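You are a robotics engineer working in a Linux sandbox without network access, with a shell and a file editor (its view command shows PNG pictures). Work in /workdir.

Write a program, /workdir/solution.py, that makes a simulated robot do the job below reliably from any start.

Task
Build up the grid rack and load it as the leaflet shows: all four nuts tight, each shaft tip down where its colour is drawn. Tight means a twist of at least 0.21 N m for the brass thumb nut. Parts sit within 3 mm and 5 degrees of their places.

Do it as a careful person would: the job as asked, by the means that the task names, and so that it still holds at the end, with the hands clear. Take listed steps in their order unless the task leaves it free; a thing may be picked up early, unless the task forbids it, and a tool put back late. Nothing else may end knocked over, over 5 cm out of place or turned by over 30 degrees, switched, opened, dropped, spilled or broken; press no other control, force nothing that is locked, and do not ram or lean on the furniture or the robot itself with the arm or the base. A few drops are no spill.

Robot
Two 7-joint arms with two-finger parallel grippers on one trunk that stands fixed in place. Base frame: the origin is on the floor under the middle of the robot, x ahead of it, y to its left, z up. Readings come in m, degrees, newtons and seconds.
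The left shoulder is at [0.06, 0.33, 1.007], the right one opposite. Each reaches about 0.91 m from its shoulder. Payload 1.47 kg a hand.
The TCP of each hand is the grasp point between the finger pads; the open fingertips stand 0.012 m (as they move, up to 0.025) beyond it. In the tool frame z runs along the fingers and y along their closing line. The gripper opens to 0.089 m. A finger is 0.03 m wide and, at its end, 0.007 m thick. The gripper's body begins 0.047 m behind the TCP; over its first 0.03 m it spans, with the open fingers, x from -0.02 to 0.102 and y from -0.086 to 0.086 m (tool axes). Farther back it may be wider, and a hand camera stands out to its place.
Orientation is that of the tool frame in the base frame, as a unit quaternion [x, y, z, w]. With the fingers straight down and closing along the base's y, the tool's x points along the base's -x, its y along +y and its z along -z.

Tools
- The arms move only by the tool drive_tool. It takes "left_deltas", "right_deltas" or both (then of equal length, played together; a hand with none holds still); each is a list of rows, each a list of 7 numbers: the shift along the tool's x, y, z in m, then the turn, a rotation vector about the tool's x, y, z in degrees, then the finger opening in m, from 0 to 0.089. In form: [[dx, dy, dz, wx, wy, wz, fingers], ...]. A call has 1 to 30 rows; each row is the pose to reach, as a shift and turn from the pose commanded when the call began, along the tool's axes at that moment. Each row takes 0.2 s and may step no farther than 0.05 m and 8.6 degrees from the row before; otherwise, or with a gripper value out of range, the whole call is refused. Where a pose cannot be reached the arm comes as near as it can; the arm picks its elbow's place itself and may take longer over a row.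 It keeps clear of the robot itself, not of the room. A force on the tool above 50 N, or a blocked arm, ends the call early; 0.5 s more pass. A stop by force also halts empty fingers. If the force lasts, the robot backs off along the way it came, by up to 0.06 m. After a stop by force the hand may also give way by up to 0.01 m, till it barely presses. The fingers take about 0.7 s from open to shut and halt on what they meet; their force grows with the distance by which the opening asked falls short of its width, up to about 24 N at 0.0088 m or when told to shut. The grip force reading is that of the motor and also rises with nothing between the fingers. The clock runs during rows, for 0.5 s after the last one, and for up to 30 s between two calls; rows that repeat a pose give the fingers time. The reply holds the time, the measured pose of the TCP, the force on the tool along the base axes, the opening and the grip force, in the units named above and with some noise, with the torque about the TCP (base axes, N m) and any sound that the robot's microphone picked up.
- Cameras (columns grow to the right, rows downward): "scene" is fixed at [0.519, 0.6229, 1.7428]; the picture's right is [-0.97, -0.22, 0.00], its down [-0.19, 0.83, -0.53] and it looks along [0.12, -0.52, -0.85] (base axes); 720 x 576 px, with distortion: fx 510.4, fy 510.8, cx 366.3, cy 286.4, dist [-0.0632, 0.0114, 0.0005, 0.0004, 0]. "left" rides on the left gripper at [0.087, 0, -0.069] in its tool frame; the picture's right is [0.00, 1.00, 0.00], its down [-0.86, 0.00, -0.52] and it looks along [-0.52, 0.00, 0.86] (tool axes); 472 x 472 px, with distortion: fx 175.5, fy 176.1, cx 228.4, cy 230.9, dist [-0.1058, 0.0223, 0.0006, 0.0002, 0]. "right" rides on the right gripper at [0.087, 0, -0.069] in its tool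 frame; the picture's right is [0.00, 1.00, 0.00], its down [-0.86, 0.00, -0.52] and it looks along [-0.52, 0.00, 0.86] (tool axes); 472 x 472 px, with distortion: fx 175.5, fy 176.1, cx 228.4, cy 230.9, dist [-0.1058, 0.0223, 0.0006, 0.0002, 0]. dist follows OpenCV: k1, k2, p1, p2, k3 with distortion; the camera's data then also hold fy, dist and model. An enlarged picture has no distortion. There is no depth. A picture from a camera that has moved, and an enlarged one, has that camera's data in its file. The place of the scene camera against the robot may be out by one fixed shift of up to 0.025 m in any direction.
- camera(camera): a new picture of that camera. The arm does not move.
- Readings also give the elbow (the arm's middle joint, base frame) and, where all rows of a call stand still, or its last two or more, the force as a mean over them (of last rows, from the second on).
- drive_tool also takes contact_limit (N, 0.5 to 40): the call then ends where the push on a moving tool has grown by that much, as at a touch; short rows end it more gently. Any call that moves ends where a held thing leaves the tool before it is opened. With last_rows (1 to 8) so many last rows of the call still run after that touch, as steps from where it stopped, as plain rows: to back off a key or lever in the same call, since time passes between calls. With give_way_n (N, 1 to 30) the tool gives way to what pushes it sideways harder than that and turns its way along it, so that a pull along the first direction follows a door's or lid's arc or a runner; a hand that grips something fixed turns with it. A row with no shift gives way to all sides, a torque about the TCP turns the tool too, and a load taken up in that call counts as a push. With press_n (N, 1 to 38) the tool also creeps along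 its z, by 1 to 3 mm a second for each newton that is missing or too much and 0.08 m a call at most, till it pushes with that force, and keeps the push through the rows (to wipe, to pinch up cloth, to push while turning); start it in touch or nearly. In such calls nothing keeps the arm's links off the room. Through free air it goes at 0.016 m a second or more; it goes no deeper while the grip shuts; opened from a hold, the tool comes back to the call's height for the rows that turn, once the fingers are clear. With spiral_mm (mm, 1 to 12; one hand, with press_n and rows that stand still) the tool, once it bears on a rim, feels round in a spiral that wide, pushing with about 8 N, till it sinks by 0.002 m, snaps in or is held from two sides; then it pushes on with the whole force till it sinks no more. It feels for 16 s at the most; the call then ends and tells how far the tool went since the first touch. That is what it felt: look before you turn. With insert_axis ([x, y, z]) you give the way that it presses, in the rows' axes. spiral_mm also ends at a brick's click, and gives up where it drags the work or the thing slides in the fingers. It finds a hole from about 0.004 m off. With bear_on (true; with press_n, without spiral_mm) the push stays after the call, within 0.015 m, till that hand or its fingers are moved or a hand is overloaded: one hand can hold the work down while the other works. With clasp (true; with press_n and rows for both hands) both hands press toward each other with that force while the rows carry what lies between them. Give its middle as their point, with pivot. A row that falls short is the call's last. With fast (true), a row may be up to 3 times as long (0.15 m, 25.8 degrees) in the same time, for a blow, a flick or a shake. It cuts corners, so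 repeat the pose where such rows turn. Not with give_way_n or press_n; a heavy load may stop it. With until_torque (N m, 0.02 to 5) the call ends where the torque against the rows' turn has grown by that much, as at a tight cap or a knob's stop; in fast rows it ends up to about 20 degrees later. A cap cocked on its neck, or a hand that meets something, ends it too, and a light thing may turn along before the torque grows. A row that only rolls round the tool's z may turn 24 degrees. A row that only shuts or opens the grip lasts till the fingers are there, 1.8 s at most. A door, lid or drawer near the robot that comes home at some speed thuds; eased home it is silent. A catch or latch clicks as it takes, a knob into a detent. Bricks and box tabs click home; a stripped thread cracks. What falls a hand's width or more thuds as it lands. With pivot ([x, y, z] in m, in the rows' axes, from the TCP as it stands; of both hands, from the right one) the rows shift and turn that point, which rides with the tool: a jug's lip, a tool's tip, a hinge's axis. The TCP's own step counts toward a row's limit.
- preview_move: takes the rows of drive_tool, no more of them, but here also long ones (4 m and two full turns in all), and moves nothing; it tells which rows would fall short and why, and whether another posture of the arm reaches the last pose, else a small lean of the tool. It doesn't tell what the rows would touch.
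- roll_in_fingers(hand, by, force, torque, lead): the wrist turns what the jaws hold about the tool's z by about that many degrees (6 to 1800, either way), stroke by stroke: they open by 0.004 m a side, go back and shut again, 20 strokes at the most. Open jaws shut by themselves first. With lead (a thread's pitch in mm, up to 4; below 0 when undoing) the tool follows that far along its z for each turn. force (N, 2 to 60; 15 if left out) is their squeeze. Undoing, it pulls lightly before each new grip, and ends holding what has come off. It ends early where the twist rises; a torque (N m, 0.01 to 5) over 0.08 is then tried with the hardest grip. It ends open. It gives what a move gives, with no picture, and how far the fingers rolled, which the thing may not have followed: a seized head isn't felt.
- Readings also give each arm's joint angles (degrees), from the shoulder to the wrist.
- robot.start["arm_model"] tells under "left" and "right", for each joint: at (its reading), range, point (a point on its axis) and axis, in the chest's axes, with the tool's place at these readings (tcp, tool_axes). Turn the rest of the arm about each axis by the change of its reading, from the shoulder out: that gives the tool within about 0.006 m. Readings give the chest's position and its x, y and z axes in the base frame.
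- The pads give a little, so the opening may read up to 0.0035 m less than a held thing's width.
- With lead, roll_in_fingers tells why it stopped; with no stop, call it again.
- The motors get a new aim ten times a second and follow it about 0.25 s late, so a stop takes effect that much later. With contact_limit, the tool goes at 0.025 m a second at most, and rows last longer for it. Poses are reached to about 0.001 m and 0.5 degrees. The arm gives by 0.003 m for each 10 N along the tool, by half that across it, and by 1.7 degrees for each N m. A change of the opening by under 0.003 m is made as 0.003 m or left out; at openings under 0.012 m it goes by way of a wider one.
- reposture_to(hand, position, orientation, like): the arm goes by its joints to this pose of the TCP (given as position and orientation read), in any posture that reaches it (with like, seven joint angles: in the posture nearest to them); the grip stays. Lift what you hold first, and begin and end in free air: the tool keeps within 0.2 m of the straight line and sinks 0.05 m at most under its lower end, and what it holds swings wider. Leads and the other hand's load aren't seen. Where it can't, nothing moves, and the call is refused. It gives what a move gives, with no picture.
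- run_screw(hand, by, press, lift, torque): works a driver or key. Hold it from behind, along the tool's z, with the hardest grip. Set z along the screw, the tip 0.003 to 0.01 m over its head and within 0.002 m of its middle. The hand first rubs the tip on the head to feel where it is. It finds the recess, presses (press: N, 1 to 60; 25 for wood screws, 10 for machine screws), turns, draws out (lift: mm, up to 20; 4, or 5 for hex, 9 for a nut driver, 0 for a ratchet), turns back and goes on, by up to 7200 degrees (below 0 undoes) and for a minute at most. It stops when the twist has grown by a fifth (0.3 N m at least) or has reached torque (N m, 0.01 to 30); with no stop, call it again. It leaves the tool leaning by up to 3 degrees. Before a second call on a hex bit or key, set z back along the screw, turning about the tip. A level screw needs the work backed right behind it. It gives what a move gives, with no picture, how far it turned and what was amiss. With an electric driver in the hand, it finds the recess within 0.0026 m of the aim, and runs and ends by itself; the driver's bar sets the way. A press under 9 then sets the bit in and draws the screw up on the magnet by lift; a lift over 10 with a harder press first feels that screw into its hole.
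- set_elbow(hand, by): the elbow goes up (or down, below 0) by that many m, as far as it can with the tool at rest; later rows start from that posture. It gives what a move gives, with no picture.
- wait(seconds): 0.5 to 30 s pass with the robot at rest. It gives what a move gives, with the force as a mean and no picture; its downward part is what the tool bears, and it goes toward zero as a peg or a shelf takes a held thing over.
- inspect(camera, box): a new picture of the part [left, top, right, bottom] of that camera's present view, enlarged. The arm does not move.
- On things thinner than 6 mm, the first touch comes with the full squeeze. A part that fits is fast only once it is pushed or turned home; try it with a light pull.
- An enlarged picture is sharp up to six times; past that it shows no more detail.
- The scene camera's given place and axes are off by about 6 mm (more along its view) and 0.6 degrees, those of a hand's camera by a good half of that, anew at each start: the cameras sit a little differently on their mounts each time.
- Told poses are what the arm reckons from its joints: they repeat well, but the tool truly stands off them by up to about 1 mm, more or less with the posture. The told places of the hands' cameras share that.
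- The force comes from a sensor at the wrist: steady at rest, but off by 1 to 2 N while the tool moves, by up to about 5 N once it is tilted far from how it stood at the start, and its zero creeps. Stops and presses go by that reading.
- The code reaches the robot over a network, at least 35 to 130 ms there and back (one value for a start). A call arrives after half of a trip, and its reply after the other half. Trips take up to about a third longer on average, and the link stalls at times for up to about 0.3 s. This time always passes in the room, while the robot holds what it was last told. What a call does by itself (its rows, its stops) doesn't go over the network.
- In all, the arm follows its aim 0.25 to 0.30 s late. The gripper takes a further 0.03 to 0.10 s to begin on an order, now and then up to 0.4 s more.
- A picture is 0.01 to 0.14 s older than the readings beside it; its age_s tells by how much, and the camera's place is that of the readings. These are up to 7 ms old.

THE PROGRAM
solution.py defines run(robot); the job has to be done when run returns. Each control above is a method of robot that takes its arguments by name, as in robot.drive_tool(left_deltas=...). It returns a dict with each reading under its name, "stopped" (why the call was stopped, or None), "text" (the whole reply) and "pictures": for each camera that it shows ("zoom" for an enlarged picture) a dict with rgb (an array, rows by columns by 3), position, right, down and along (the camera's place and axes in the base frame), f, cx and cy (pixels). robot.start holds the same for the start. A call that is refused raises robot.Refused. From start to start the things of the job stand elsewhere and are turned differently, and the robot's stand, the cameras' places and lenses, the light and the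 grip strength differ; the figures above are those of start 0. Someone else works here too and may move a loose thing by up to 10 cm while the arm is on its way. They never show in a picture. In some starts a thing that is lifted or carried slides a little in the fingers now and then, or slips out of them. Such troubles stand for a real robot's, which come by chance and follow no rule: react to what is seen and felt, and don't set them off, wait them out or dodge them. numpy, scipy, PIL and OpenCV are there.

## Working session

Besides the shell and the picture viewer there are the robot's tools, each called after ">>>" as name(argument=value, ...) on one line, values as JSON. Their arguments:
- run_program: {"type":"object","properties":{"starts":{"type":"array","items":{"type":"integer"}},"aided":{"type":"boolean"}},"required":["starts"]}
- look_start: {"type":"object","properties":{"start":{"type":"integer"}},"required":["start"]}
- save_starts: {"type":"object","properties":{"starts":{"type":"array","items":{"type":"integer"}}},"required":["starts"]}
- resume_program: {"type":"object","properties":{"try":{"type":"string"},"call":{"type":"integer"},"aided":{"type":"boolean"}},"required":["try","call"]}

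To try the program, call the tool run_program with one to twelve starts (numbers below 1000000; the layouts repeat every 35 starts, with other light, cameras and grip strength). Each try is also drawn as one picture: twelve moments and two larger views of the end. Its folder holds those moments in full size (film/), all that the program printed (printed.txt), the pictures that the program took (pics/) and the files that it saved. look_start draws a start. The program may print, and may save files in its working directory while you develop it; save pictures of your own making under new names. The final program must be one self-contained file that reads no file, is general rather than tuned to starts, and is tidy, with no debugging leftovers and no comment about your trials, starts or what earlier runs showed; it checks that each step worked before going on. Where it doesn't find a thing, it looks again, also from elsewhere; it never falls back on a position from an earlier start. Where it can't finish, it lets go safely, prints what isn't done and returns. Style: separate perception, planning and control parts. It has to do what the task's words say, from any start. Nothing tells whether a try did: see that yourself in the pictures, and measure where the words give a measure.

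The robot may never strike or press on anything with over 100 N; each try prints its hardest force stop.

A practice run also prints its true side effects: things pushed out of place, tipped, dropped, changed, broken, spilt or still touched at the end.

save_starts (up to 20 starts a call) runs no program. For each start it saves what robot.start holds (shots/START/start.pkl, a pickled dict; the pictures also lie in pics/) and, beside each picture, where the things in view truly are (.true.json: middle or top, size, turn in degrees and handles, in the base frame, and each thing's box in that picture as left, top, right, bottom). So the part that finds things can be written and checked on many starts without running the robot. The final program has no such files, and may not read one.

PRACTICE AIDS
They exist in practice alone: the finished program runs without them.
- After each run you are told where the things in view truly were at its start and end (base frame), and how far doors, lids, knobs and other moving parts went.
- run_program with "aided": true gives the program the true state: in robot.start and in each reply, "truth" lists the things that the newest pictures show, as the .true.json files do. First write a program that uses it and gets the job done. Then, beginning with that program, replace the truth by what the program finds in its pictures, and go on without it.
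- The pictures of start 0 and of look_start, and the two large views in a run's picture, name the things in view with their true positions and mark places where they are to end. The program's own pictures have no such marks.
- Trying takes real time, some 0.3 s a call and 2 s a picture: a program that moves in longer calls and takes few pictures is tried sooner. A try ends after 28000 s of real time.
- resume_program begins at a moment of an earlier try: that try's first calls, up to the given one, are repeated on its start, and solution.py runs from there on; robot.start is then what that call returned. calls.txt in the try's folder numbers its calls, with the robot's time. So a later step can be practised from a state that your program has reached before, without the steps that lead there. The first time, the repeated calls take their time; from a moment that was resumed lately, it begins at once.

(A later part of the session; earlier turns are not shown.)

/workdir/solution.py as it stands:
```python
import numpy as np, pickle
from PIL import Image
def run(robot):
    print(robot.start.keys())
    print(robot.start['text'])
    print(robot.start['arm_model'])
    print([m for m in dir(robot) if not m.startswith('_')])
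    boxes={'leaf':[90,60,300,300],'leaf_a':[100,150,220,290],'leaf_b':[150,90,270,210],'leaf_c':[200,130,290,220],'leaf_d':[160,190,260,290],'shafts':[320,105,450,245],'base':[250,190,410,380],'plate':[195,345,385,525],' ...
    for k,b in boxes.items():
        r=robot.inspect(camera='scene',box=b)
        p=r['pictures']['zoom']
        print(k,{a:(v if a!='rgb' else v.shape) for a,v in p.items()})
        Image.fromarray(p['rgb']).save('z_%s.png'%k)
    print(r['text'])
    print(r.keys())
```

View /workdir/pics/m0.png

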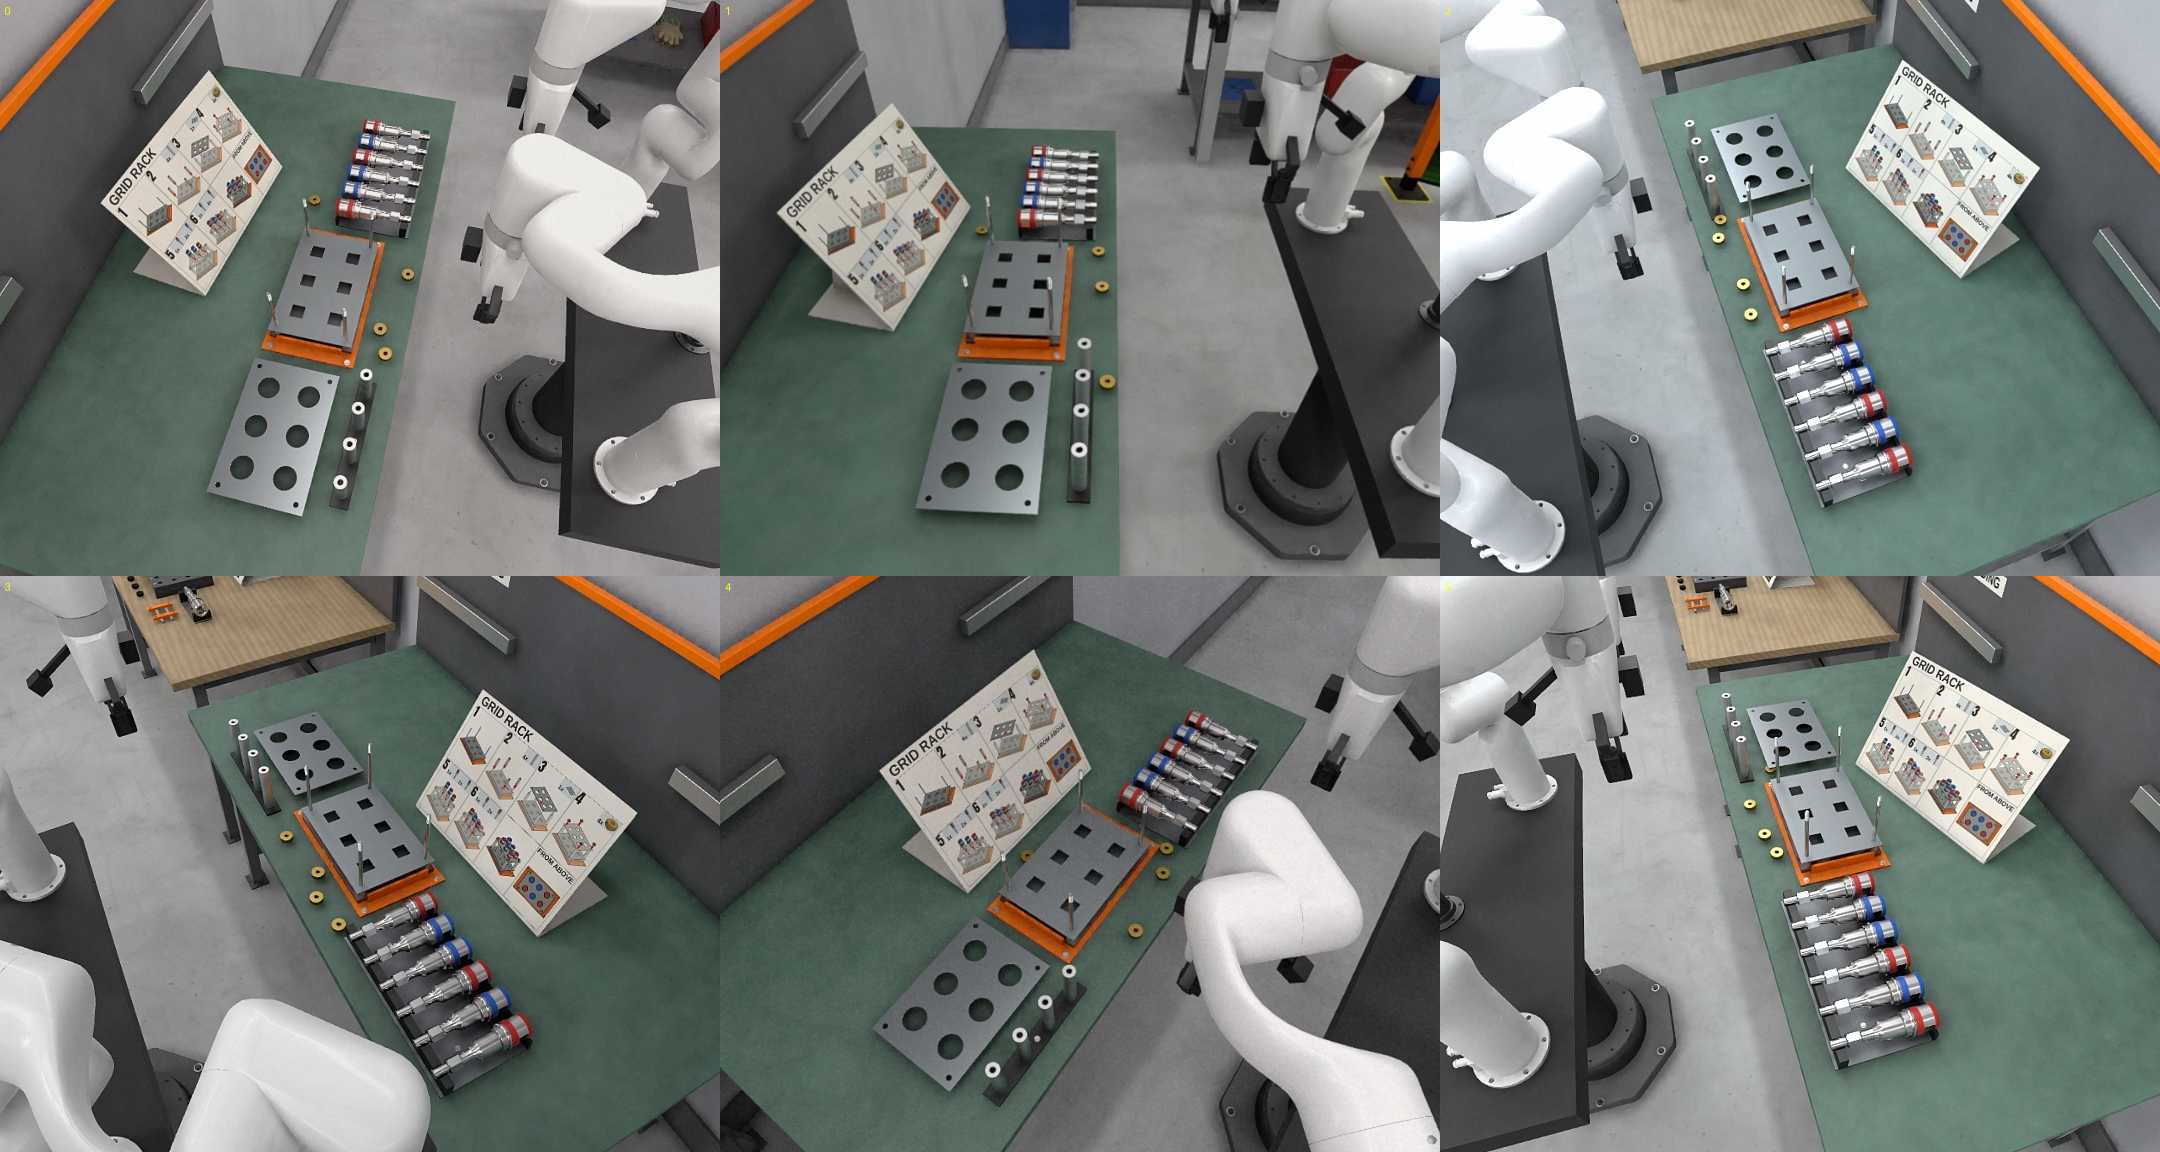

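```bash
cd /workdir; cat > t2.py <<'EOF'
import json
for s in range(20):
    t=json.load(open(f'shots/{s}/pics/000_scene.true.json'))['things']
    pl=[x for x in t if x['name']=='grid plate'][0]
    c=pl['centre']
    print(s,'plate',c,pl['yaw'],'sp',[x['centre'][:2] for x in t if 'spacer' in x['name']][:1],'sh',''.join(x['name'][0] for x in t if 'shaft' in x['name']),[x['centre'] for x in t if 'shaft' in x['name']][:1],'nuts rel',[(round(x['centre'][0]-c[0],3),round(x['centre'][1]-c[1]+0.31,3)) for x in t if 'nut' in x['name']], len(t))
EOF
python3 t2.py
```

```text
0 plate [0.73, 0.41, 0.763] -90.0 sp [[0.582, 0.487]] sh rbbrbr [[0.66, -0.14, 0.78]] nuts rel [(-0.169, 0.1), (-0.147, 0.047), (-0.18, -0.104), (0.089, -0.269)] 15
1 plate [0.78, 0.31, 0.763] -90.0 sp [[0.632, 0.387]] sh rbbrbr [[0.71, -0.24, 0.78]] nuts rel [(-0.19, 0.196), (-0.177, -0.047), (-0.167, -0.162), (0.108, -0.226)] 15
2 plate [0.73, 0.41, 0.763] -90.0 sp [[0.582, 0.487]] sh rbbrbr [[0.66, -0.14, 0.78]] nuts rel [(-0.15, -0.045), (-0.167, 0.099), (-0.147, 0.15), (-0.158, -0.126)] 15
3 plate [0.73, 0.41, 0.763] -90.0 sp [[0.582, 0.487]] sh rbbrbr [[0.66, -0.14, 0.78]] nuts rel [(-0.154, 0.077), (-0.167, -0.105), (-0.137, -0.048), (-0.157, -0.185)] 15
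4 plate [0.73, 0.41, 0.763] -90.0 sp [[0.582, 0.487]] sh rbbrbr [[0.66, -0.14, 0.78]] nuts rel [(-0.126, -0.181), (-0.176, 0.019), (0.1, 0.002), (-0.152, -0.124)] 15
5 plate [0.73, 0.36, 0.763] -90.0 sp [[0.582, 0.437]] sh rbbrbr [[0.66, -0.19, 0.78]] nuts rel [(-0.16, 0.073), (-0.083, 0.185), (-0.149, -0.029), (-0.136, -0.09)] 15
6 plate [0.73, 0.41, 0.763] -90.0 sp [[0.582, 0.487]] sh rbbrbr [[0.66, -0.14, 0.78]] nuts rel [(-0.16, -0.058), (-0.166, -0.118), (-0.159, -0.182), (-0.19, -0.279)] 15
7 plate [0.73, 0.36, 0.763] -90.0 sp [[0.582, 0.437]] sh rbbrbr [[0.66, -0.19, 0.78]] nuts rel [(-0.154, 0.079), (-0.164, -0.131), (-0.179, -0.014), (-0.144, 0.142)] 15
8 plate [0.73, 0.31, 0.763] -90.0 sp [[0.582, 0.387]] sh rbbrbr [[0.66, -0.24, 0.78]] nuts rel [(-0.142, -0.117), (-0.169, -0.172), (-0.184, 0.109), (0.066, -0.249)] 15
9 plate [0.78, 0.41, 0.763] -90.0 sp [[0.632, 0.487]] sh rbbrbr [[0.71, -0.14, 0.78]] nuts rel [(-0.182, 0.113), (-0.024, 0.198), (-0.152, -0.147), (-0.134, 0.001)] 15
10 plate [0.73, 0.36, 0.763] -90.0 sp [[0.582, 0.437]] sh rbbrbr [[0.66, -0.19, 0.78]] nuts rel [(-0.118, -0.07), (-0.163, 0.015), (-0.175, -0.154), (-0.19, -0.048)] 15
11 plate [0.73, 0.41, 0.763] -90.0 sp [[0.582, 0.487]] sh rbbrbr [[0.66, -0.14, 0.78]] nuts rel [(-0.128, -0.127), (-0.128, 0.021), (0.124, -0.202), (-0.158, -0.072)] 15
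12 plate [0.73, 0.41, 0.763] -90.0 sp [[0.582, 0.487]] sh rbbrbr [[0.66, -0.14, 0.78]] nuts rel [(0.137, 0.099), (-0.158, -0.004), (-0.184, 0.135), (-0.161, -0.166)] 15
13 plate [0.73, 0.36, 0.763] -90.0 sp [[0.582, 0.437]] sh rbbrbr [[0.66, -0.19, 0.78]] nuts rel [(-0.151, 0.074), (-0.186, 0.15), (-0.149, -0.001), (-0.159, -0.173)] 15
14 plate [0.73, 0.41, 0.763] -90.0 sp [[0.582, 0.487]] sh rbbrbr [[0.66, -0.14, 0.78]] nuts rel [(-0.167, -0.033), (-0.166, 0.03), (-0.185, -0.103), (0.129, -0.277)] 15
15 plate [0.73, 0.46, 0.763] -90.0 sp [[0.582, 0.537]] sh rbbrbr [[0.66, -0.09, 0.78]] nuts rel [(-0.208, 0.164), (-0.154, -0.061), (-0.151, 0.04), (-0.188, -0.181)] 15
16 plate [0.73, 0.46, 0.763] -90.0 sp [[0.582, 0.537]] sh rbbrbr [[0.66, -0.09, 0.78]] nuts rel [(-0.168, 0.009), (0.089, 0.206), (-0.18, -0.111), (-0.123, -0.06)] 15
17 plate [0.73, 0.41, 0.763] -90.0 sp [[0.582, 0.487]] sh rbbrbr [[0.66, -0.14, 0.78]] nuts rel [(-0.151, 0.021), (-0.17, 0.14), (-0.165, -0.026), (-0.134, -0.155)] 15
18 plate [0.73, 0.36, 0.763] -90.0 sp [[0.582, 0.437]] sh rbbrbr [[0.66, -0.19, 0.78]] nuts rel [(-0.162, 0.078), (-0.158, 0.02), (0.1, 0.08), (0.066, -0.314)] 15
19 plate [0.73, 0.41, 0.763] -90.0 sp [[0.582, 0.487]] sh rbbrbr [[0.66, -0.14, 0.78]] nuts rel [(0.133, 0.001), (-0.166, -0.013), (-0.132, -0.089), (0.153, -0.216)] 15
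```

View /workdir/pics/m6.png

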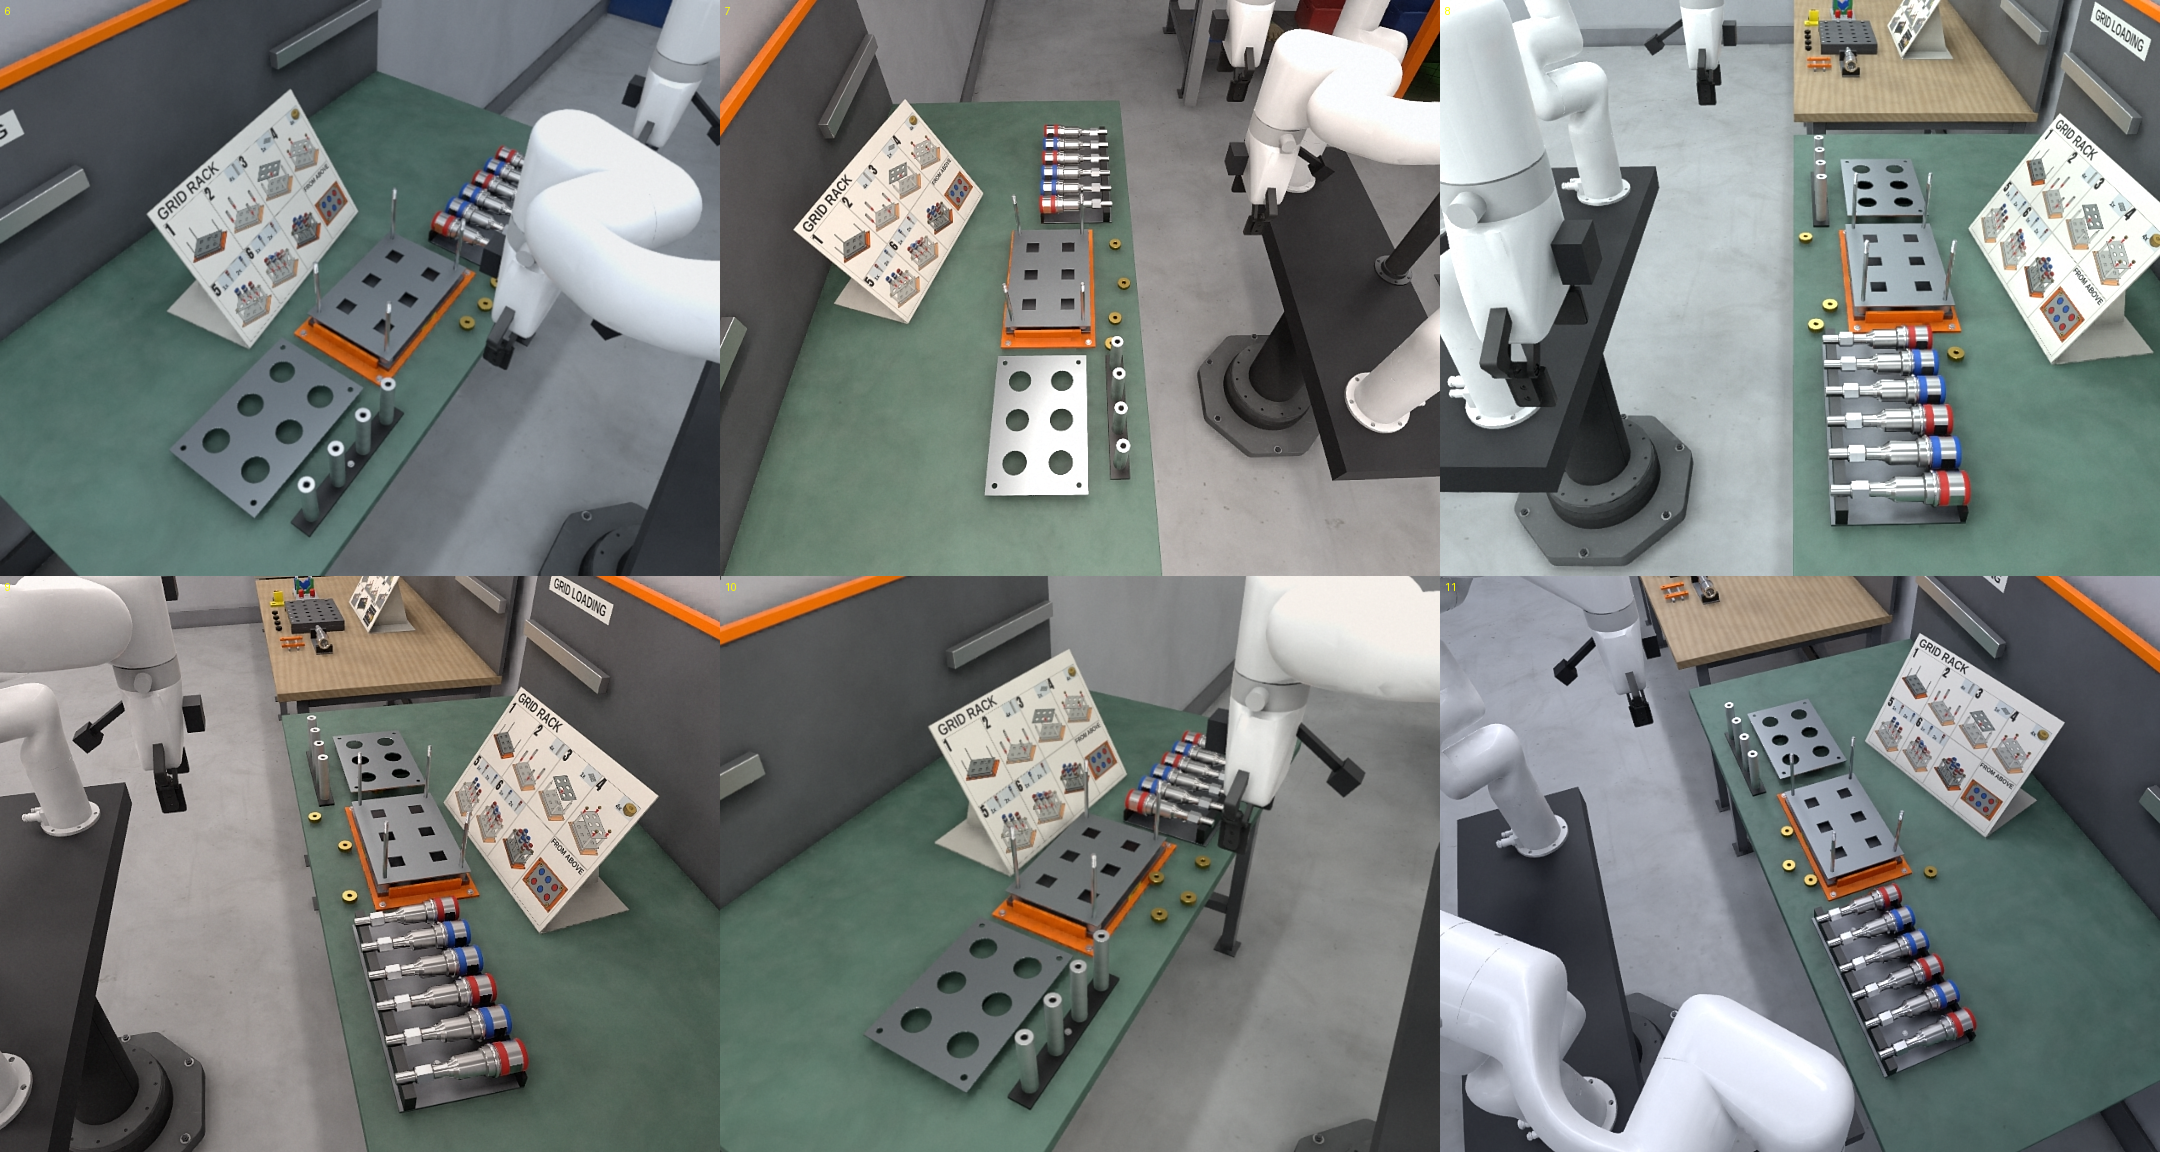

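View /workdir/pics/m12.png

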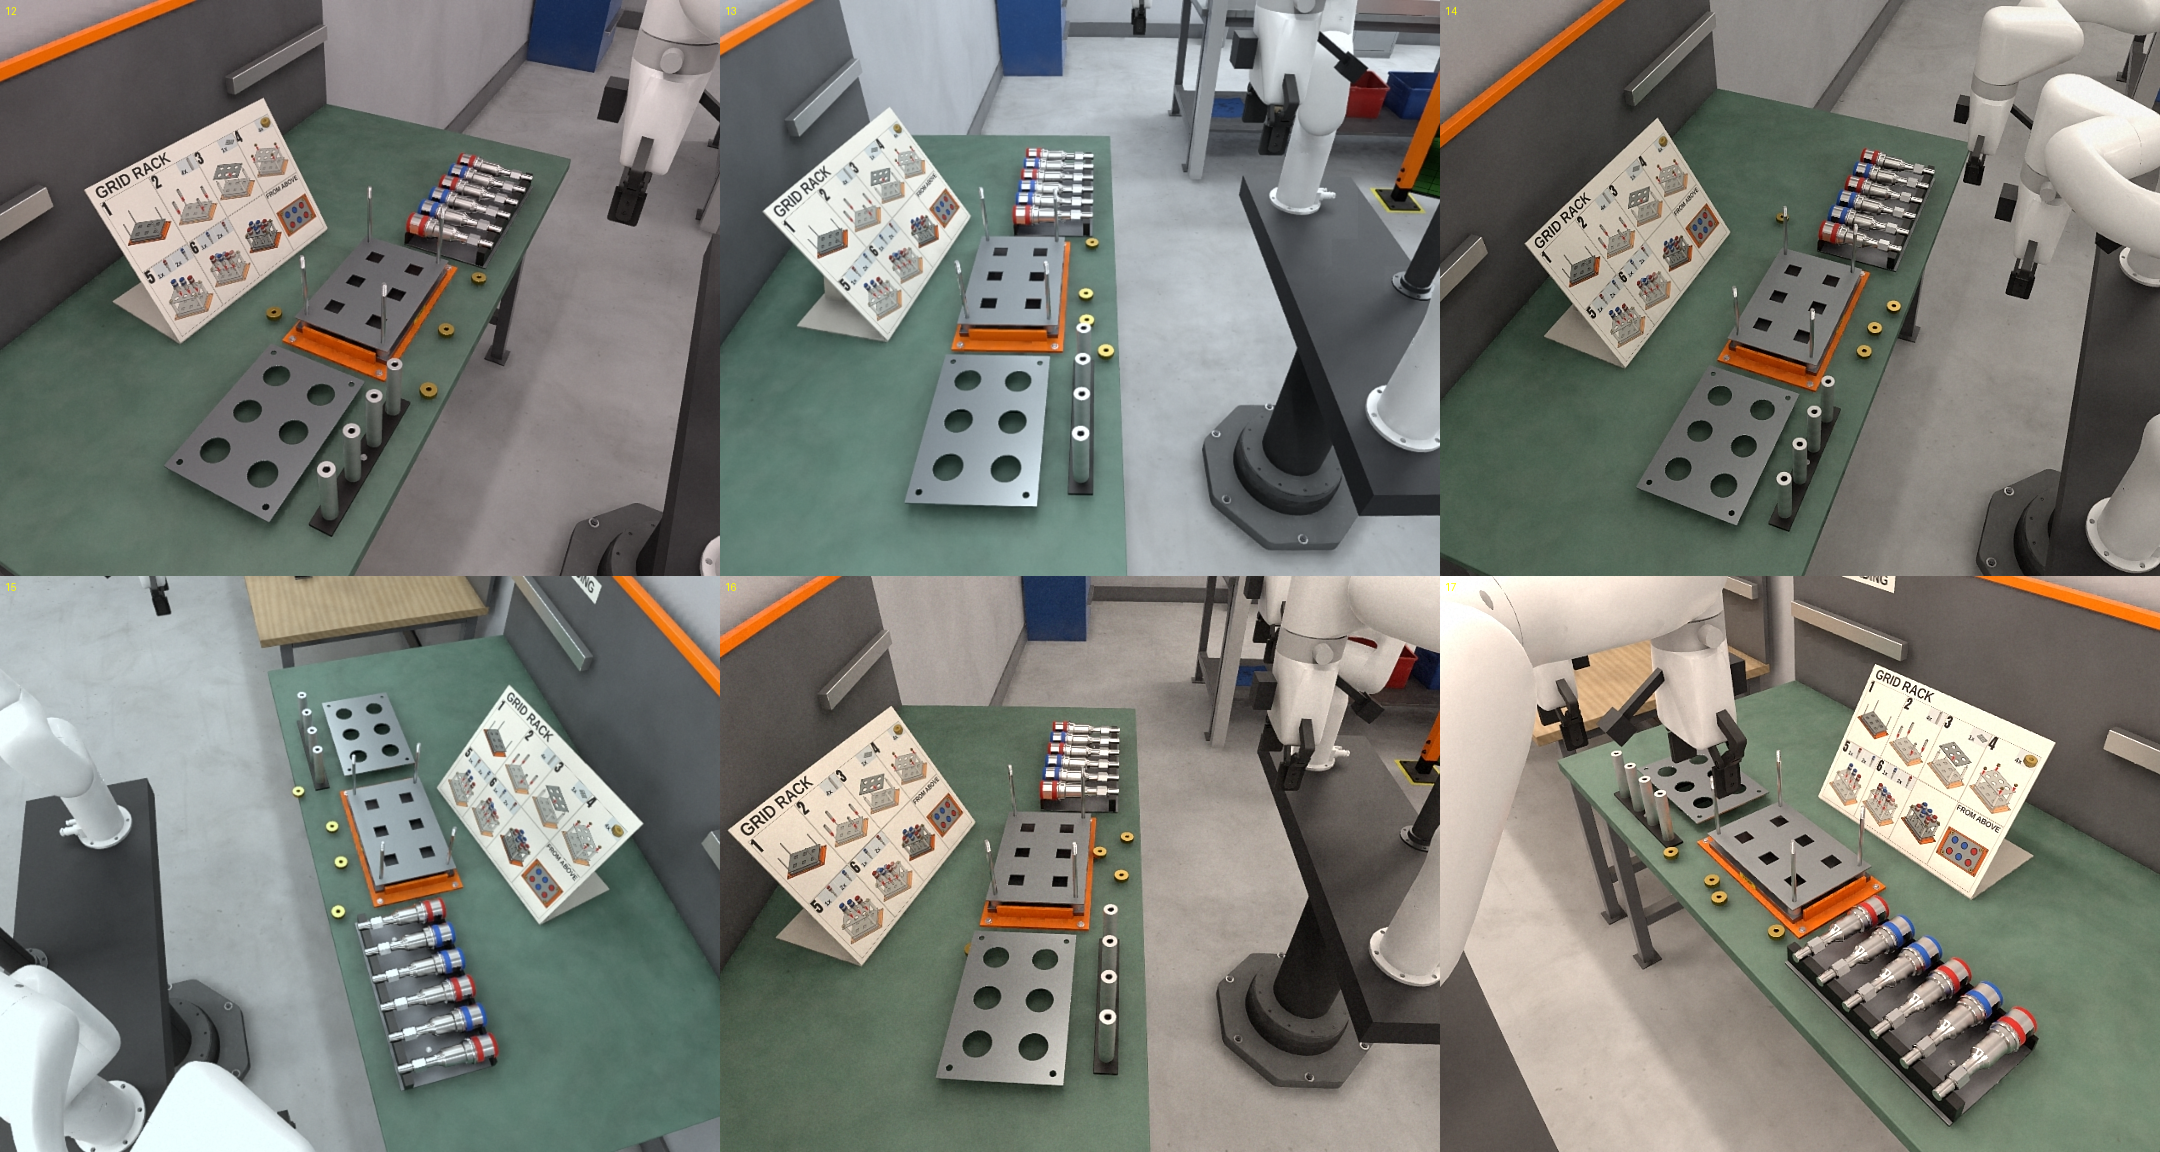

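```bash
mkdir -p /workdir/dev; cd /workdir/dev
cat > base.py <<'EOF'
import numpy as np, cv2, time, pickle
from scipy.spatial.transform import Rotation as Rot
from PIL import Image
np.set_printoptions(precision=4, suppress=True, linewidth=160)
def unit(v): v=np.asarray(v,float); return v/np.linalg.norm(v)
def rot(axis,deg): return Rot.from_rotvec(unit(axis)*np.radians(deg)).as_matrix()
def tool(yaw,tilt,roll=0):
    "camera on top; tilt from vertical, pointing toward yaw"
    R0=np.array([[1,0,0],[0,-1,0],[0,0,-1.]])
    return rot([0,0,1],yaw)@rot([0,1,0],-tilt)@R0@rot([0,0,1],roll)
class Arm:
    def __init__(s,robot,side):
        s.r=robot; s.side=side; s.last=robot.start; s.grip=robot.start[side+'_opening']
    def take(s,r): s.last=r; return r
    @property
    def p(s): return np.array(s.last[s.side+'_position'])
    @property
    def R(s): return Rot.from_quat(s.last[s.side+'_orientation']).as_matrix()
    @property
    def F(s): return np.array(s.last[s.side+'_ft_force'])
    @property
    def T(s): return np.array(s.last[s.side+'_ft_torque'])
    @property
    def q(s): return np.array(s.last[s.side+'_joint angles'])
    @property
    def w(s): return s.last[s.side+'_opening']
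    def rows(s,poses):
        p0,R0=s.p,s.R
        return [list(map(float,np.r_[R0.T@(p-p0),np.degrees(Rot.from_matrix(R0.T@R).as_rotvec()),g])) for p,R,g in poses]
    def drive(s,poses,**kw):
        r=s.take(s.r.drive_tool(**{s.side+'_deltas':s.rows(poses)},**kw)); s.grip=poses[-1][2]; return r
    def line(s,p,R,g,step=0.04,ang=8,p0=None,R0=None):
        p0=s.p if p0 is None else p0; R0=s.R if R0 is None else R0
        rv=Rot.from_matrix(R0.T@R).as_rotvec()
        n=max(1,int(np.ceil(max(np.linalg.norm(p-p0)/step,np.degrees(np.linalg.norm(rv))/ang))))
        return [(p0+(p-p0)*k/n,R0@Rot.from_rotvec(rv*k/n).as_matrix(),g) for k in range(1,n+1)]
    def move(s,p=None,R=None,g=None,step=0.04,ang=8,hold=1,**kw):
        p=s.p if p is None else np.array(p,float); R=s.R if R is None else R; g=s.grip if g is None else g
        P=s.line(p,R,g,step,ang); P+= [P[-1]]*hold
        for i in range(0,len(P),20):
            r=s.drive(P[i:i+20],**kw)
            if r['stopped']: break
        return r
    def fingers(s,g): 
        s.grip=g; return s.take(s.r.drive_tool(**{s.side+'_deltas':[[0,0,0,0,0,0,g]]}))
    def wait(s,t=0.5): return s.take(s.r.wait(seconds=t))
    def show(s,tag=''):
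        print(tag,s.side,'t',s.last['time_s'],'p',s.p,'z',s.R[:,2].round(3),'q',s.q,'F',s.F,'T',s.T,'w',s.w,'gf',s.last[s.side+'_grasp_force'],'stop',s.last['stopped'])
    def repost(s,p,R,like=None):
        kw={} if like is None else {'like':list(map(float,like))}
        return s.take(s.r.reposture_to(hand=s.side,position=list(map(float,p)),orientation=list(map(float,Rot.from_matrix(R).as_quat())),**kw))
EOF
cat > kin.py <<'EOF'
from base import *
class Kin:
    def __init__(s,start,side):
        m=start['arm_model'][side]; s.at=np.array(m['at']); s.lim=np.array(m['range']); c=np.array(start['chest position'])
        s.pt=np.array(m['point'])+c; s.ax=np.array([unit(a) for a in m['axis']]); s.tcp=np.array(m['tcp'])+c; s.R0=np.array(m['tool_axes']).T
    def fk(s,q):
        R=np.eye(3); t=np.zeros(3); P=[];A=[]
        for i in range(7):
            P.append(R@s.pt[i]+t); A.append(R@s.ax[i])
            Ri=cv2.Rodrigues(s.ax[i]*np.radians(q[i]-s.at[i]))[0]
            t=R@(s.pt[i]-Ri@s.pt[i])+t; R=R@Ri
        return R@s.tcp+t,R@s.R0,np.array(P),np.array(A)
    def ik(s,p,R,q0,it=150):
        q=np.array(q0,float)
        for _ in range(it):
            p1,R1,P,A=s.fk(q)
            e=np.r_[p-p1,0.2*cv2.Rodrigues(R@R1.T)[0].ravel()]
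            if np.linalg.norm(e)<2e-4: break
            J=np.vstack([np.cross(A,p1-P).T,0.2*A.T])
            dq=np.degrees(J.T@np.linalg.solve(J@J.T+(1e-4+0.1*e@e)*np.eye(6),e))
            q=np.clip(q+dq*min(1,15/abs(dq).max()),s.lim[:,0]+2,s.lim[:,1]-2)
        return q,np.linalg.norm(e)
if __name__=='__main__':
    st=pickle.load(open('../shots/0/start.pkl','rb'))
    for side in('left','right'):
        k=Kin(st,side)
        p,R,P,A=k.fk(np.zeros(7)); print(side,p,R,P,A,sep='\n')
        for q4 in (150,160,164,170,180):
            p,R,P,A=k.fk([0,90,0,q4,0,0,0]); print(q4,np.linalg.norm(P[4]-P[0]))
EOF
python3 kin.py
cat > geo.py <<'EOF'
from base import *
import json
from scipy.optimize import least_squares
def cam(j): return np.array(j['position']),np.array([j['right'],j['down'],j['along']]),j['f'],j['cx'],j['cy']
def ray(j,u,v):
    c,M,f,cx,cy=cam(j); return c,M.T@np.array([(u-cx)/f,(v-cy)/f,1])
def hit(j,u,v,z):
    c,d=ray(j,u,v); return c+d*(z-c[2])/d[2]
J=lambda n: json.load(open(f'../runs/002_start0/pics/00{n}_zoom.json'))
j=J(8)
for z in (0.765,0.77,0.78):
    c=[hit(j,*uv,z) for uv in [(253,40),(520,98),(401,545),(96,468)]]
    print(z,np.mean(c,0),[np.linalg.norm(c[i]-c[i-1]).round(4) for i in range(4)])
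z=0.765
c0=np.mean([hit(j,*uv,z) for uv in [(253,40),(520,98),(401,545),(96,468)]],0)
for uv in [(268,66),(489,116),(381,508),(132,446),(297,135),(423,163),(255,257),(386,288),(210,389),(346,423),(219,257),(292,257),(123.5,446),(141.5,446)]: print(uv,hit(j,*uv,z)-c0)
off=np.array([0.73,0.41,0.765])-c0; print(off)
j=J(7)
for z in (0.78,0.79,0.80):
  print(z,[ (hit(j,*uv,z)+off)[:2] for uv in [(295,141),(485,177),(407,458),(198,411)]])
z=0.79
for uv in [(312,170),(347,175),(337,207),(300,203),(250,349),(287,354),(277,391),(237,385)]: print(hit(j,*uv,z)+off)
for uv in [(281,29),(487,68),(404,364),(172,316)]: print([ (hit(j,*uv,z)+off)[:2] for z in (0.90,0.91,0.92)])
EOF
python3 geo.py
```

```text
left
[-0.0412  0.33    1.8894]
[[-1.      0.0001 -0.    ]
 [-0.0001 -1.     -0.    ]
 [-0.     -0.      1.    ]]
[[ 0.0599  0.33    1.0071]
 [ 0.0599  0.33    1.0071]
 [ 0.0599  0.33    1.3001]
 [ 0.1124  0.33    1.3001]
 [ 0.0349  0.33    1.6426]
 [ 0.0349  0.33    1.6426]
 [-0.0411  0.33    1.7396]]
[[ 0.      0.     -1.    ]
 [-0.0001  1.      0.    ]
 [ 0.     -0.     -1.    ]
 [ 0.      1.      0.    ]
 [-0.0001  0.0001 -1.    ]
 [-0.      1.     -0.    ]
 [ 0.      0.     -1.    ]]
150 0.2929816414700221
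160 0.24247805733833425
164 0.22190089985367076
170 0.1908046346121734
180 0.1391076117207175
right
[-0.0411 -0.3299  1.8894]
[[-1.     -0.0001  0.0001]
 [ 0.0001 -1.      0.0001]
 [ 0.0001  0.0001  1.    ]]
[[ 0.0599 -0.33    1.0071]
 [ 0.0599 -0.33    1.0071]
 [ 0.0599 -0.33    1.3001]
 [ 0.1124 -0.3301  1.3001]
 [ 0.0349 -0.33    1.6426]
 [ 0.0349 -0.33    1.6426]
 [-0.0411 -0.33    1.7396]]
[[ 0.      0.      1.    ]
 [ 0.0001  1.      0.    ]
 [ 0.0001 -0.      1.    ]
 [ 0.0001  1.      0.    ]
 [ 0.      0.0001  1.    ]
 [ 0.0001  1.     -0.    ]
 [ 0.0001  0.0001  1.    ]]
150 0.2930403686551141
160 0.24254131414744756
164 0.22196597679522945
170 0.19087248333938828
180 0.13918022496755195
0.765 [0.7518 0.3836 0.765 ] [np.float64(0.2736), np.float64(0.183), np.float64(0.2734), np.float64(0.1827)]
0.77 [0.7506 0.3848 0.77  ] [np.float64(0.2722), np.float64(0.1821), np.float64(0.272), np.float64(0.1818)]
0.78 [0.7482 0.3873 0.78  ] [np.float64(0.2694), np.float64(0.1802), np.float64(0.2692), np.float64(0.1799)]
(268, 66) [ 0.0765 -0.1214  0.    ]
(489, 116) [-0.0742 -0.1202  0.    ]
(381, 508) [-0.0756  0.1207  0.    ]
(132, 446) [ 0.0748  0.1209 -0.    ]
(297, 135) [ 0.0426 -0.0803  0.    ]
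(423, 163) [-0.0415 -0.0804  0.    ]
(255, 257) [0.0424 0.0005 0.    ]
(386, 288) [-0.0418  0.0008  0.    ]
(210, 389) [ 0.0419  0.0808 -0.    ]
(346, 423) [-0.0421  0.0812  0.    ]
(219, 257) [0.064  0.0054 0.    ]
(292, 257) [ 0.0202 -0.0046  0.    ]
(123.5, 446) [ 0.0796  0.122  -0.    ]
(141.5, 446) [ 0.0694  0.1197 -0.    ]
[-0.0218  0.0264  0.    ]
0.78 [array([ 0.7977, -0.0475]), array([ 0.645 , -0.0465]), array([0.6451, 0.1997]), array([0.7969, 0.1969])]
0.79 [array([ 0.7946, -0.0403]), array([ 0.6434, -0.0393]), array([0.6435, 0.2044]), array([0.7938, 0.2016])]
0.8 [array([ 0.7915, -0.033 ]), array([ 0.6419, -0.0321]), array([0.642, 0.209]), array([0.7907, 0.2063])]
[ 0.7741 -0.0163  0.79  ]
[ 0.7467 -0.0177  0.79  ]
[0.7461 0.0129 0.79  ]
[0.7743 0.0156 0.79  ]
[0.7734 0.146  0.79  ]
[0.7465 0.1441 0.79  ]
[0.7449 0.1743 0.79  ]
[0.7736 0.1759 0.79  ]
[array([ 0.7988, -0.0561]), array([ 0.7952, -0.0478]), array([ 0.7916, -0.0394])]
[array([ 0.646 , -0.0535]), array([ 0.6443, -0.0452]), array([ 0.6425, -0.0369])]
[array([0.6444, 0.193 ]), array([0.6426, 0.1984]), array([0.6409, 0.2038])]
[array([0.7972, 0.1919]), array([0.7936, 0.1973]), array([0.7901, 0.2027])]
```

```bash
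cd /workdir/dev; cat > e1.py <<'EOF'
def zoom(robot,cam,box,name):
    r=robot.inspect(camera=cam,box=[int(b) for b in box]); p=r['pictures']['zoom']
    Image.fromarray(p['rgb']).save(name+'.png'); pickle.dump(p,open(name+'.pkl','wb')); return p
def snap(robot,cam,name):
    r=robot.camera(camera=cam); p=r['pictures'][cam]
    Image.fromarray(p['rgb']).save(name+'.png'); pickle.dump(p,open(name+'.pkl','wb')); return p
EOF
cat > x.py <<'EOF'
def run(robot):
    L=Arm(robot,'left'); R=Arm(robot,'right')
    t=time.time()
    r=L.repost([0.5,0.33,1.05],tool(0,31),[0,0,0,80,0,50,0]); L.show(); print(r['text']); print(r.keys(), r.get('pictures',{}).keys(),time.time()-t)
    r=R.repost([0.5,-0.33,1.05],tool(0,31),[0,0,0,80,0,50,0]); R.show()
    t=time.time()
    r=L.move([0.60,0.40,0.95],tool(0,51.6)); L.show(); print(r['text']); print(r.keys(), r.get('pictures',{}).keys(),time.time()-t)
    snap(robot,'left','l1'); print(time.time()-t)
    zoom(robot,'left',[100,100,372,372],'l1z'); print(time.time()-t)
    R.move([0.68,-0.28,0.93],tool(0,31)); R.show()
    snap(robot,'right','r1'); zoom(robot,'right',[120,120,350,350],'r1z')
    snap(robot,'scene','s1')
    L.move([0.64,0.08,1.0],tool(-20,45)); L.show()
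    snap(robot,'left','l2'); zoom(robot,'left',[100,100,372,372],'l2z')
    L.move([0.55,0.3,1.0],tool(0,45)); 
    L.move([0.50,0.3,0.88],tool(-35,85)); L.show()
    L.move([0.52,0.18,0.80],tool(-30,100)); L.show()
    snap(robot,'left','l3'); zoom(robot,'left',[130,30,372,272],'l3z')
    snap(robot,'scene','s2')
    for p,T in [([0.794,0.199,0.92],tool(0,0)),([0.794,0.199,0.92],tool(0,45))]:
        rows=L.rows([(np.array(p),T,0.05)])
        print(robot.preview_move(left_deltas=rows))
EOF
cat base.py e1.py x.py > ../solution.py
```

```text
(no output)
```

>>> run_program(starts=[0])

```text
start 0: the program ran to its end; ended at 22 s after 20 calls; force stops 0; side effects: none; picture: runs/003_start0/film.png
truly, at the start (base frame, m): grid plate middle [0.73, 0.41, 0.763], turned -90.0 degrees; tall spacer middle [0.582, 0.487, 0.799], turned -90.0 degrees; tall spacer middle [0.582, 0.422, 0.799], turned -90.0 degrees; tall spacer middle [0.582, 0.357, 0.799], turned -90.0 degrees; tall spacer middle [0.582, 0.292, 0.799], turned -90.0 degrees; red banded shaft middle [0.66, -0.14, 0.78], turned 0.0 degrees; blue banded shaft middle [0.66, -0.198, 0.78], turned 0.0 degrees; blue banded shaft middle [0.66, -0.256, 0.78], turned 0.0 degrees; red banded shaft middle [0.66, -0.314, 0.78], turned 0.0 degrees; blue banded shaft middle [0.66, -0.372, 0.78], turned 0.0 degrees; red banded shaft middle [0.66, -0.43, 0.78], turned 0.0 degrees; brass thumb nut middle [0.561, 0.2, 0.747], turned 134.0 degrees; brass thumb nut middle [0.583, 0.147, 0.747], turned 173.0 degrees; brass thumb nut middle [0.55, -0.004, 0.747], turned -95.0 degrees; brass thumb nut middle [0.819, -0.169, 0.747], turned 11.0 degrees
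truly, at the end (base frame, m): grid plate middle [0.73, 0.41, 0.763], turned -90.0 degrees; tall spacer middle [0.582, 0.487, 0.799], turned -90.0 degrees; tall spacer middle [0.582, 0.422, 0.799], turned -90.0 degrees; tall spacer middle [0.582, 0.357, 0.799], turned -90.0 degrees; tall spacer middle [0.582, 0.292, 0.799], turned -90.0 degrees; red banded shaft middle [0.66, -0.14, 0.78], turned 0.0 degrees; blue banded shaft middle [0.66, -0.198, 0.78], turned 0.0 degrees; blue banded shaft middle [0.66, -0.256, 0.78], turned 0.0 degrees; red banded shaft middle [0.66, -0.314, 0.78], turned 0.0 degrees; blue banded shaft middle [0.66, -0.372, 0.78], turned 0.0 degrees; red banded shaft middle [0.66, -0.43, 0.78], turned 0.0 degrees; brass thumb nut middle [0.561, 0.2, 0.747], turned 134.0 degrees; brass thumb nut middle [0.583, 0.147, 0.747], turned 173.0 degrees; brass thumb nut middle [0.55, -0.004, 0.747], turned -95.0 degrees; brass thumb nut middle [0.819, -0.169, 0.747], turned 11.0 degrees; leaflet middle [1.056, -0.068, 0.873], turned -97.0 degrees
t_ft_force: [0.3, 0.0, 0.9]
left_ft_torque: [0.0, 0.14, 0.0]
left_opening: 0.0889
left_grasp_force: 0.1
left_joint angles: [-48.2, 3.2, 46.6, 126.0, 133.1, -0.3, -136.1]
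left_elbow: [0.1231, 0.3439, 1.2982]
right_position: [0.4998, -0.33, 1.0499]
right_orientation: [0.963, 0.001, 0.269, 0.0]
right_ft_force: [0.1, -0.4, 0.7]
right_ft_torque: [0.05, 0.08, 0.05]
right_opening: 0.0889
right_grasp_force: 0.0
right_joint angles: [-54.8, -43.6, 45.2, 139.6, 48.1, 49.2, -35.3]
right_elbow: [-0.0101, -0.165, 1.245]
left joints allow a turn about the tool's z of: [40.0, -360.0]
chest position: [-0.0001, 0.0, 1.0071]
chest axes: [[1.0, 0.0, 0.0], [0.0, 1.0, 0.0], [0.0, 0.0, 1.0]]
dict_keys(['stopped', 'text', 'time_s', 'left_position', 'left_orientation', 'left_ft_force', 'left_ft_torque', 'left_opening', 'left_grasp_force', 'left_joint angles', 'left_elbow', 'right_position', 'right_orientation', 'right_ft_force', 'right_ft_torque', 'right_opening', 'right_grasp_force', 'right_joint angles', 'right_elbow', "left joints allow a turn about the tool's z of", 'chest position', 'chest axes', 'pictures']) dict_keys([]) 2.1922333240509033
3.465683698654175
4.678576946258545
 right t 10.6 p [ 0.6797 -0.2796  0.9301] z [ 0.514  0.003 -0.858] q [-116.5  -30.2  117.8  114.1   50.3   26.5  -29.2] F [ 0.1 -0.2  0.9] T [0.02 0.09 0.02] w 0.0889 gf 0.1 stop None
 left t 14.2 p [0.6405 0.0805 1.0007] z [ 0.661 -0.242 -0.71 ] q [  -3.    26.9   44.5   89.3  128.7  -33.8 -134.8] F [0.5 0.5 0.4] T [-0.02  0.1  -0.04] w 0.0889 gf 0.2 stop None
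 left t 19.1 p [0.5005 0.3005 0.8799] z [ 0.817 -0.57  -0.081] q [  34.2   14.7  -54.6  158.6  126.    87.5 -162.9] F [0.6 0.9 0.9] T [ 0.09  0.11 -0.13] w 0.0889 gf 0.1 stop None
 left t 20.7 p [0.52   0.1795 0.7997] z [ 0.854 -0.494  0.167] q [  28.8   45.6  -16.7  150.1  168.2  116.3 -171.3] F [1.  0.5 1.1] T [ 0.12  0.12 -0.11] w 0.0889 gf 0.1 stop None
{'stopped': None, 'text': 'left hand would fall short: row 1 (row 1: the arm is stretched; short by 0.016 m and 5.0 degrees; no clear posture reaches the last pose from here; it does with the tool turned by [0.0, -30.0, 0.0] degrees about the base axes)', 'left hand would fall short': 'row 1 (row 1: the arm is stretched; short by 0.016 m and 5.0 degrees; no clear posture reaches the last pose from here; it does with the tool turned by [0.0, -30.0, 0.0] degrees about the base axes)', 'pictures': {}}
{'stopped': None, 'text': 'every row is in reach', 'every row is in reach': '', 'pictures': {}}
```

```bash
cd /workdir/dev; cat > m.py <<'EOF'
import sys
from PIL import Image
# usage: m.py out cols height files...
out,cols,h=sys.argv[1],int(sys.argv[2]),int(sys.argv[3])
ims=[Image.open(f).convert('RGB') for f in sys.argv[4:]]
ims=[i.resize((int(i.width*h/i.height),h),Image.LANCZOS) for i in ims]
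rows=[ims[i:i+cols] for i in range(0,len(ims),cols)]
W=max(sum(i.width for i in r) for r in rows)
M=Image.new('RGB',(W,h*len(rows)))
for k,r in enumerate(rows):
    x=0
    for i in r: M.paste(i,(x,k*h)); x+=i.width
M.save('/workdir/pics/'+out+'.png')
EOF
cd ../runs/003_start0; grep -E '^ (left|right) t' printed.txt; python3 ../../dev/m.py a 3 472 l1.png r1.png l2.png l1z.png r1z.png l2z.png; python3 ../../dev/m.py b 2 500 s1.png s2.png l3.png l3z.png; python3 -c "
import pickle
p=pickle.load(open('l1z.pkl','rb')); print({k:(v if k!='rgb' else v.shape) for k,v in p.items()})"
```

```text
 left t 3.3 p [0.5002 0.3302 1.0495] z [ 0.517  0.    -0.856] q [-54.9 -43.5  45.2 139.5  48.   49.4 -35. ] F [-0.3 -0.5  0.3] T [ 0.07 -0.03  0.04] w 0.0889 gf 0.1 stop None
 right t 6.2 p [ 0.4997 -0.3301  1.0494] z [ 0.518  0.    -0.855] q [-54.9 -43.6  45.3 139.7  48.2  49.3 -35.1] F [ 0.1 -0.4  0.5] T [0.05 0.07 0.04] w 0.0889 gf 0.0 stop None
 left t 8.1 p [0.5998 0.3996 0.9504] z [ 0.784  0.001 -0.621] q [ -48.2    3.2   46.6  126.   133.1   -0.3 -136.1] F [0.3 0.  0.9] T [0.   0.14 0.  ] w 0.0889 gf 0.1 stop None
 right t 10.6 p [ 0.6797 -0.2796  0.9301] z [ 0.514  0.003 -0.858] q [-116.5  -30.2  117.8  114.1   50.3   26.5  -29.2] F [ 0.1 -0.2  0.9] T [0.02 0.09 0.02] w 0.0889 gf 0.1 stop None
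 left t 14.2 p [0.6405 0.0805 1.0007] z [ 0.661 -0.242 -0.71 ] q [  -3.    26.9   44.5   89.3  128.7  -33.8 -134.8] F [0.5 0.5 0.4] T [-0.02  0.1  -0.04] w 0.0889 gf 0.2 stop None
 left t 19.1 p [0.5005 0.3005 0.8799] z [ 0.817 -0.57  -0.081] q [  34.2   14.7  -54.6  158.6  126.    87.5 -162.9] F [0.6 0.9 0.9] T [ 0.09  0.11 -0.13] w 0.0889 gf 0.1 stop None
 left t 20.7 p [0.52   0.1795 0.7997] z [ 0.854 -0.494  0.167] q [  28.8   45.6  -16.7  150.1  168.2  116.3 -171.3] F [1.  0.5 1.1] T [ 0.12  0.12 -0.11] w 0.0889 gf 0.1 stop None
{'position': array([0.5994, 0.3984, 1.0612]), 'right': array([-0.0013, -1.    , -0.0027]), 'down': array([-0.9373,  0.0021, -0.3484]), 'along': array([ 0.3484,  0.0021, -0.9373]), 'f': 271.1, 'cx': 222.0, 'cy': 227.1, 'age_s': 0.049, 'rgb': (472, 472, 3)}
```

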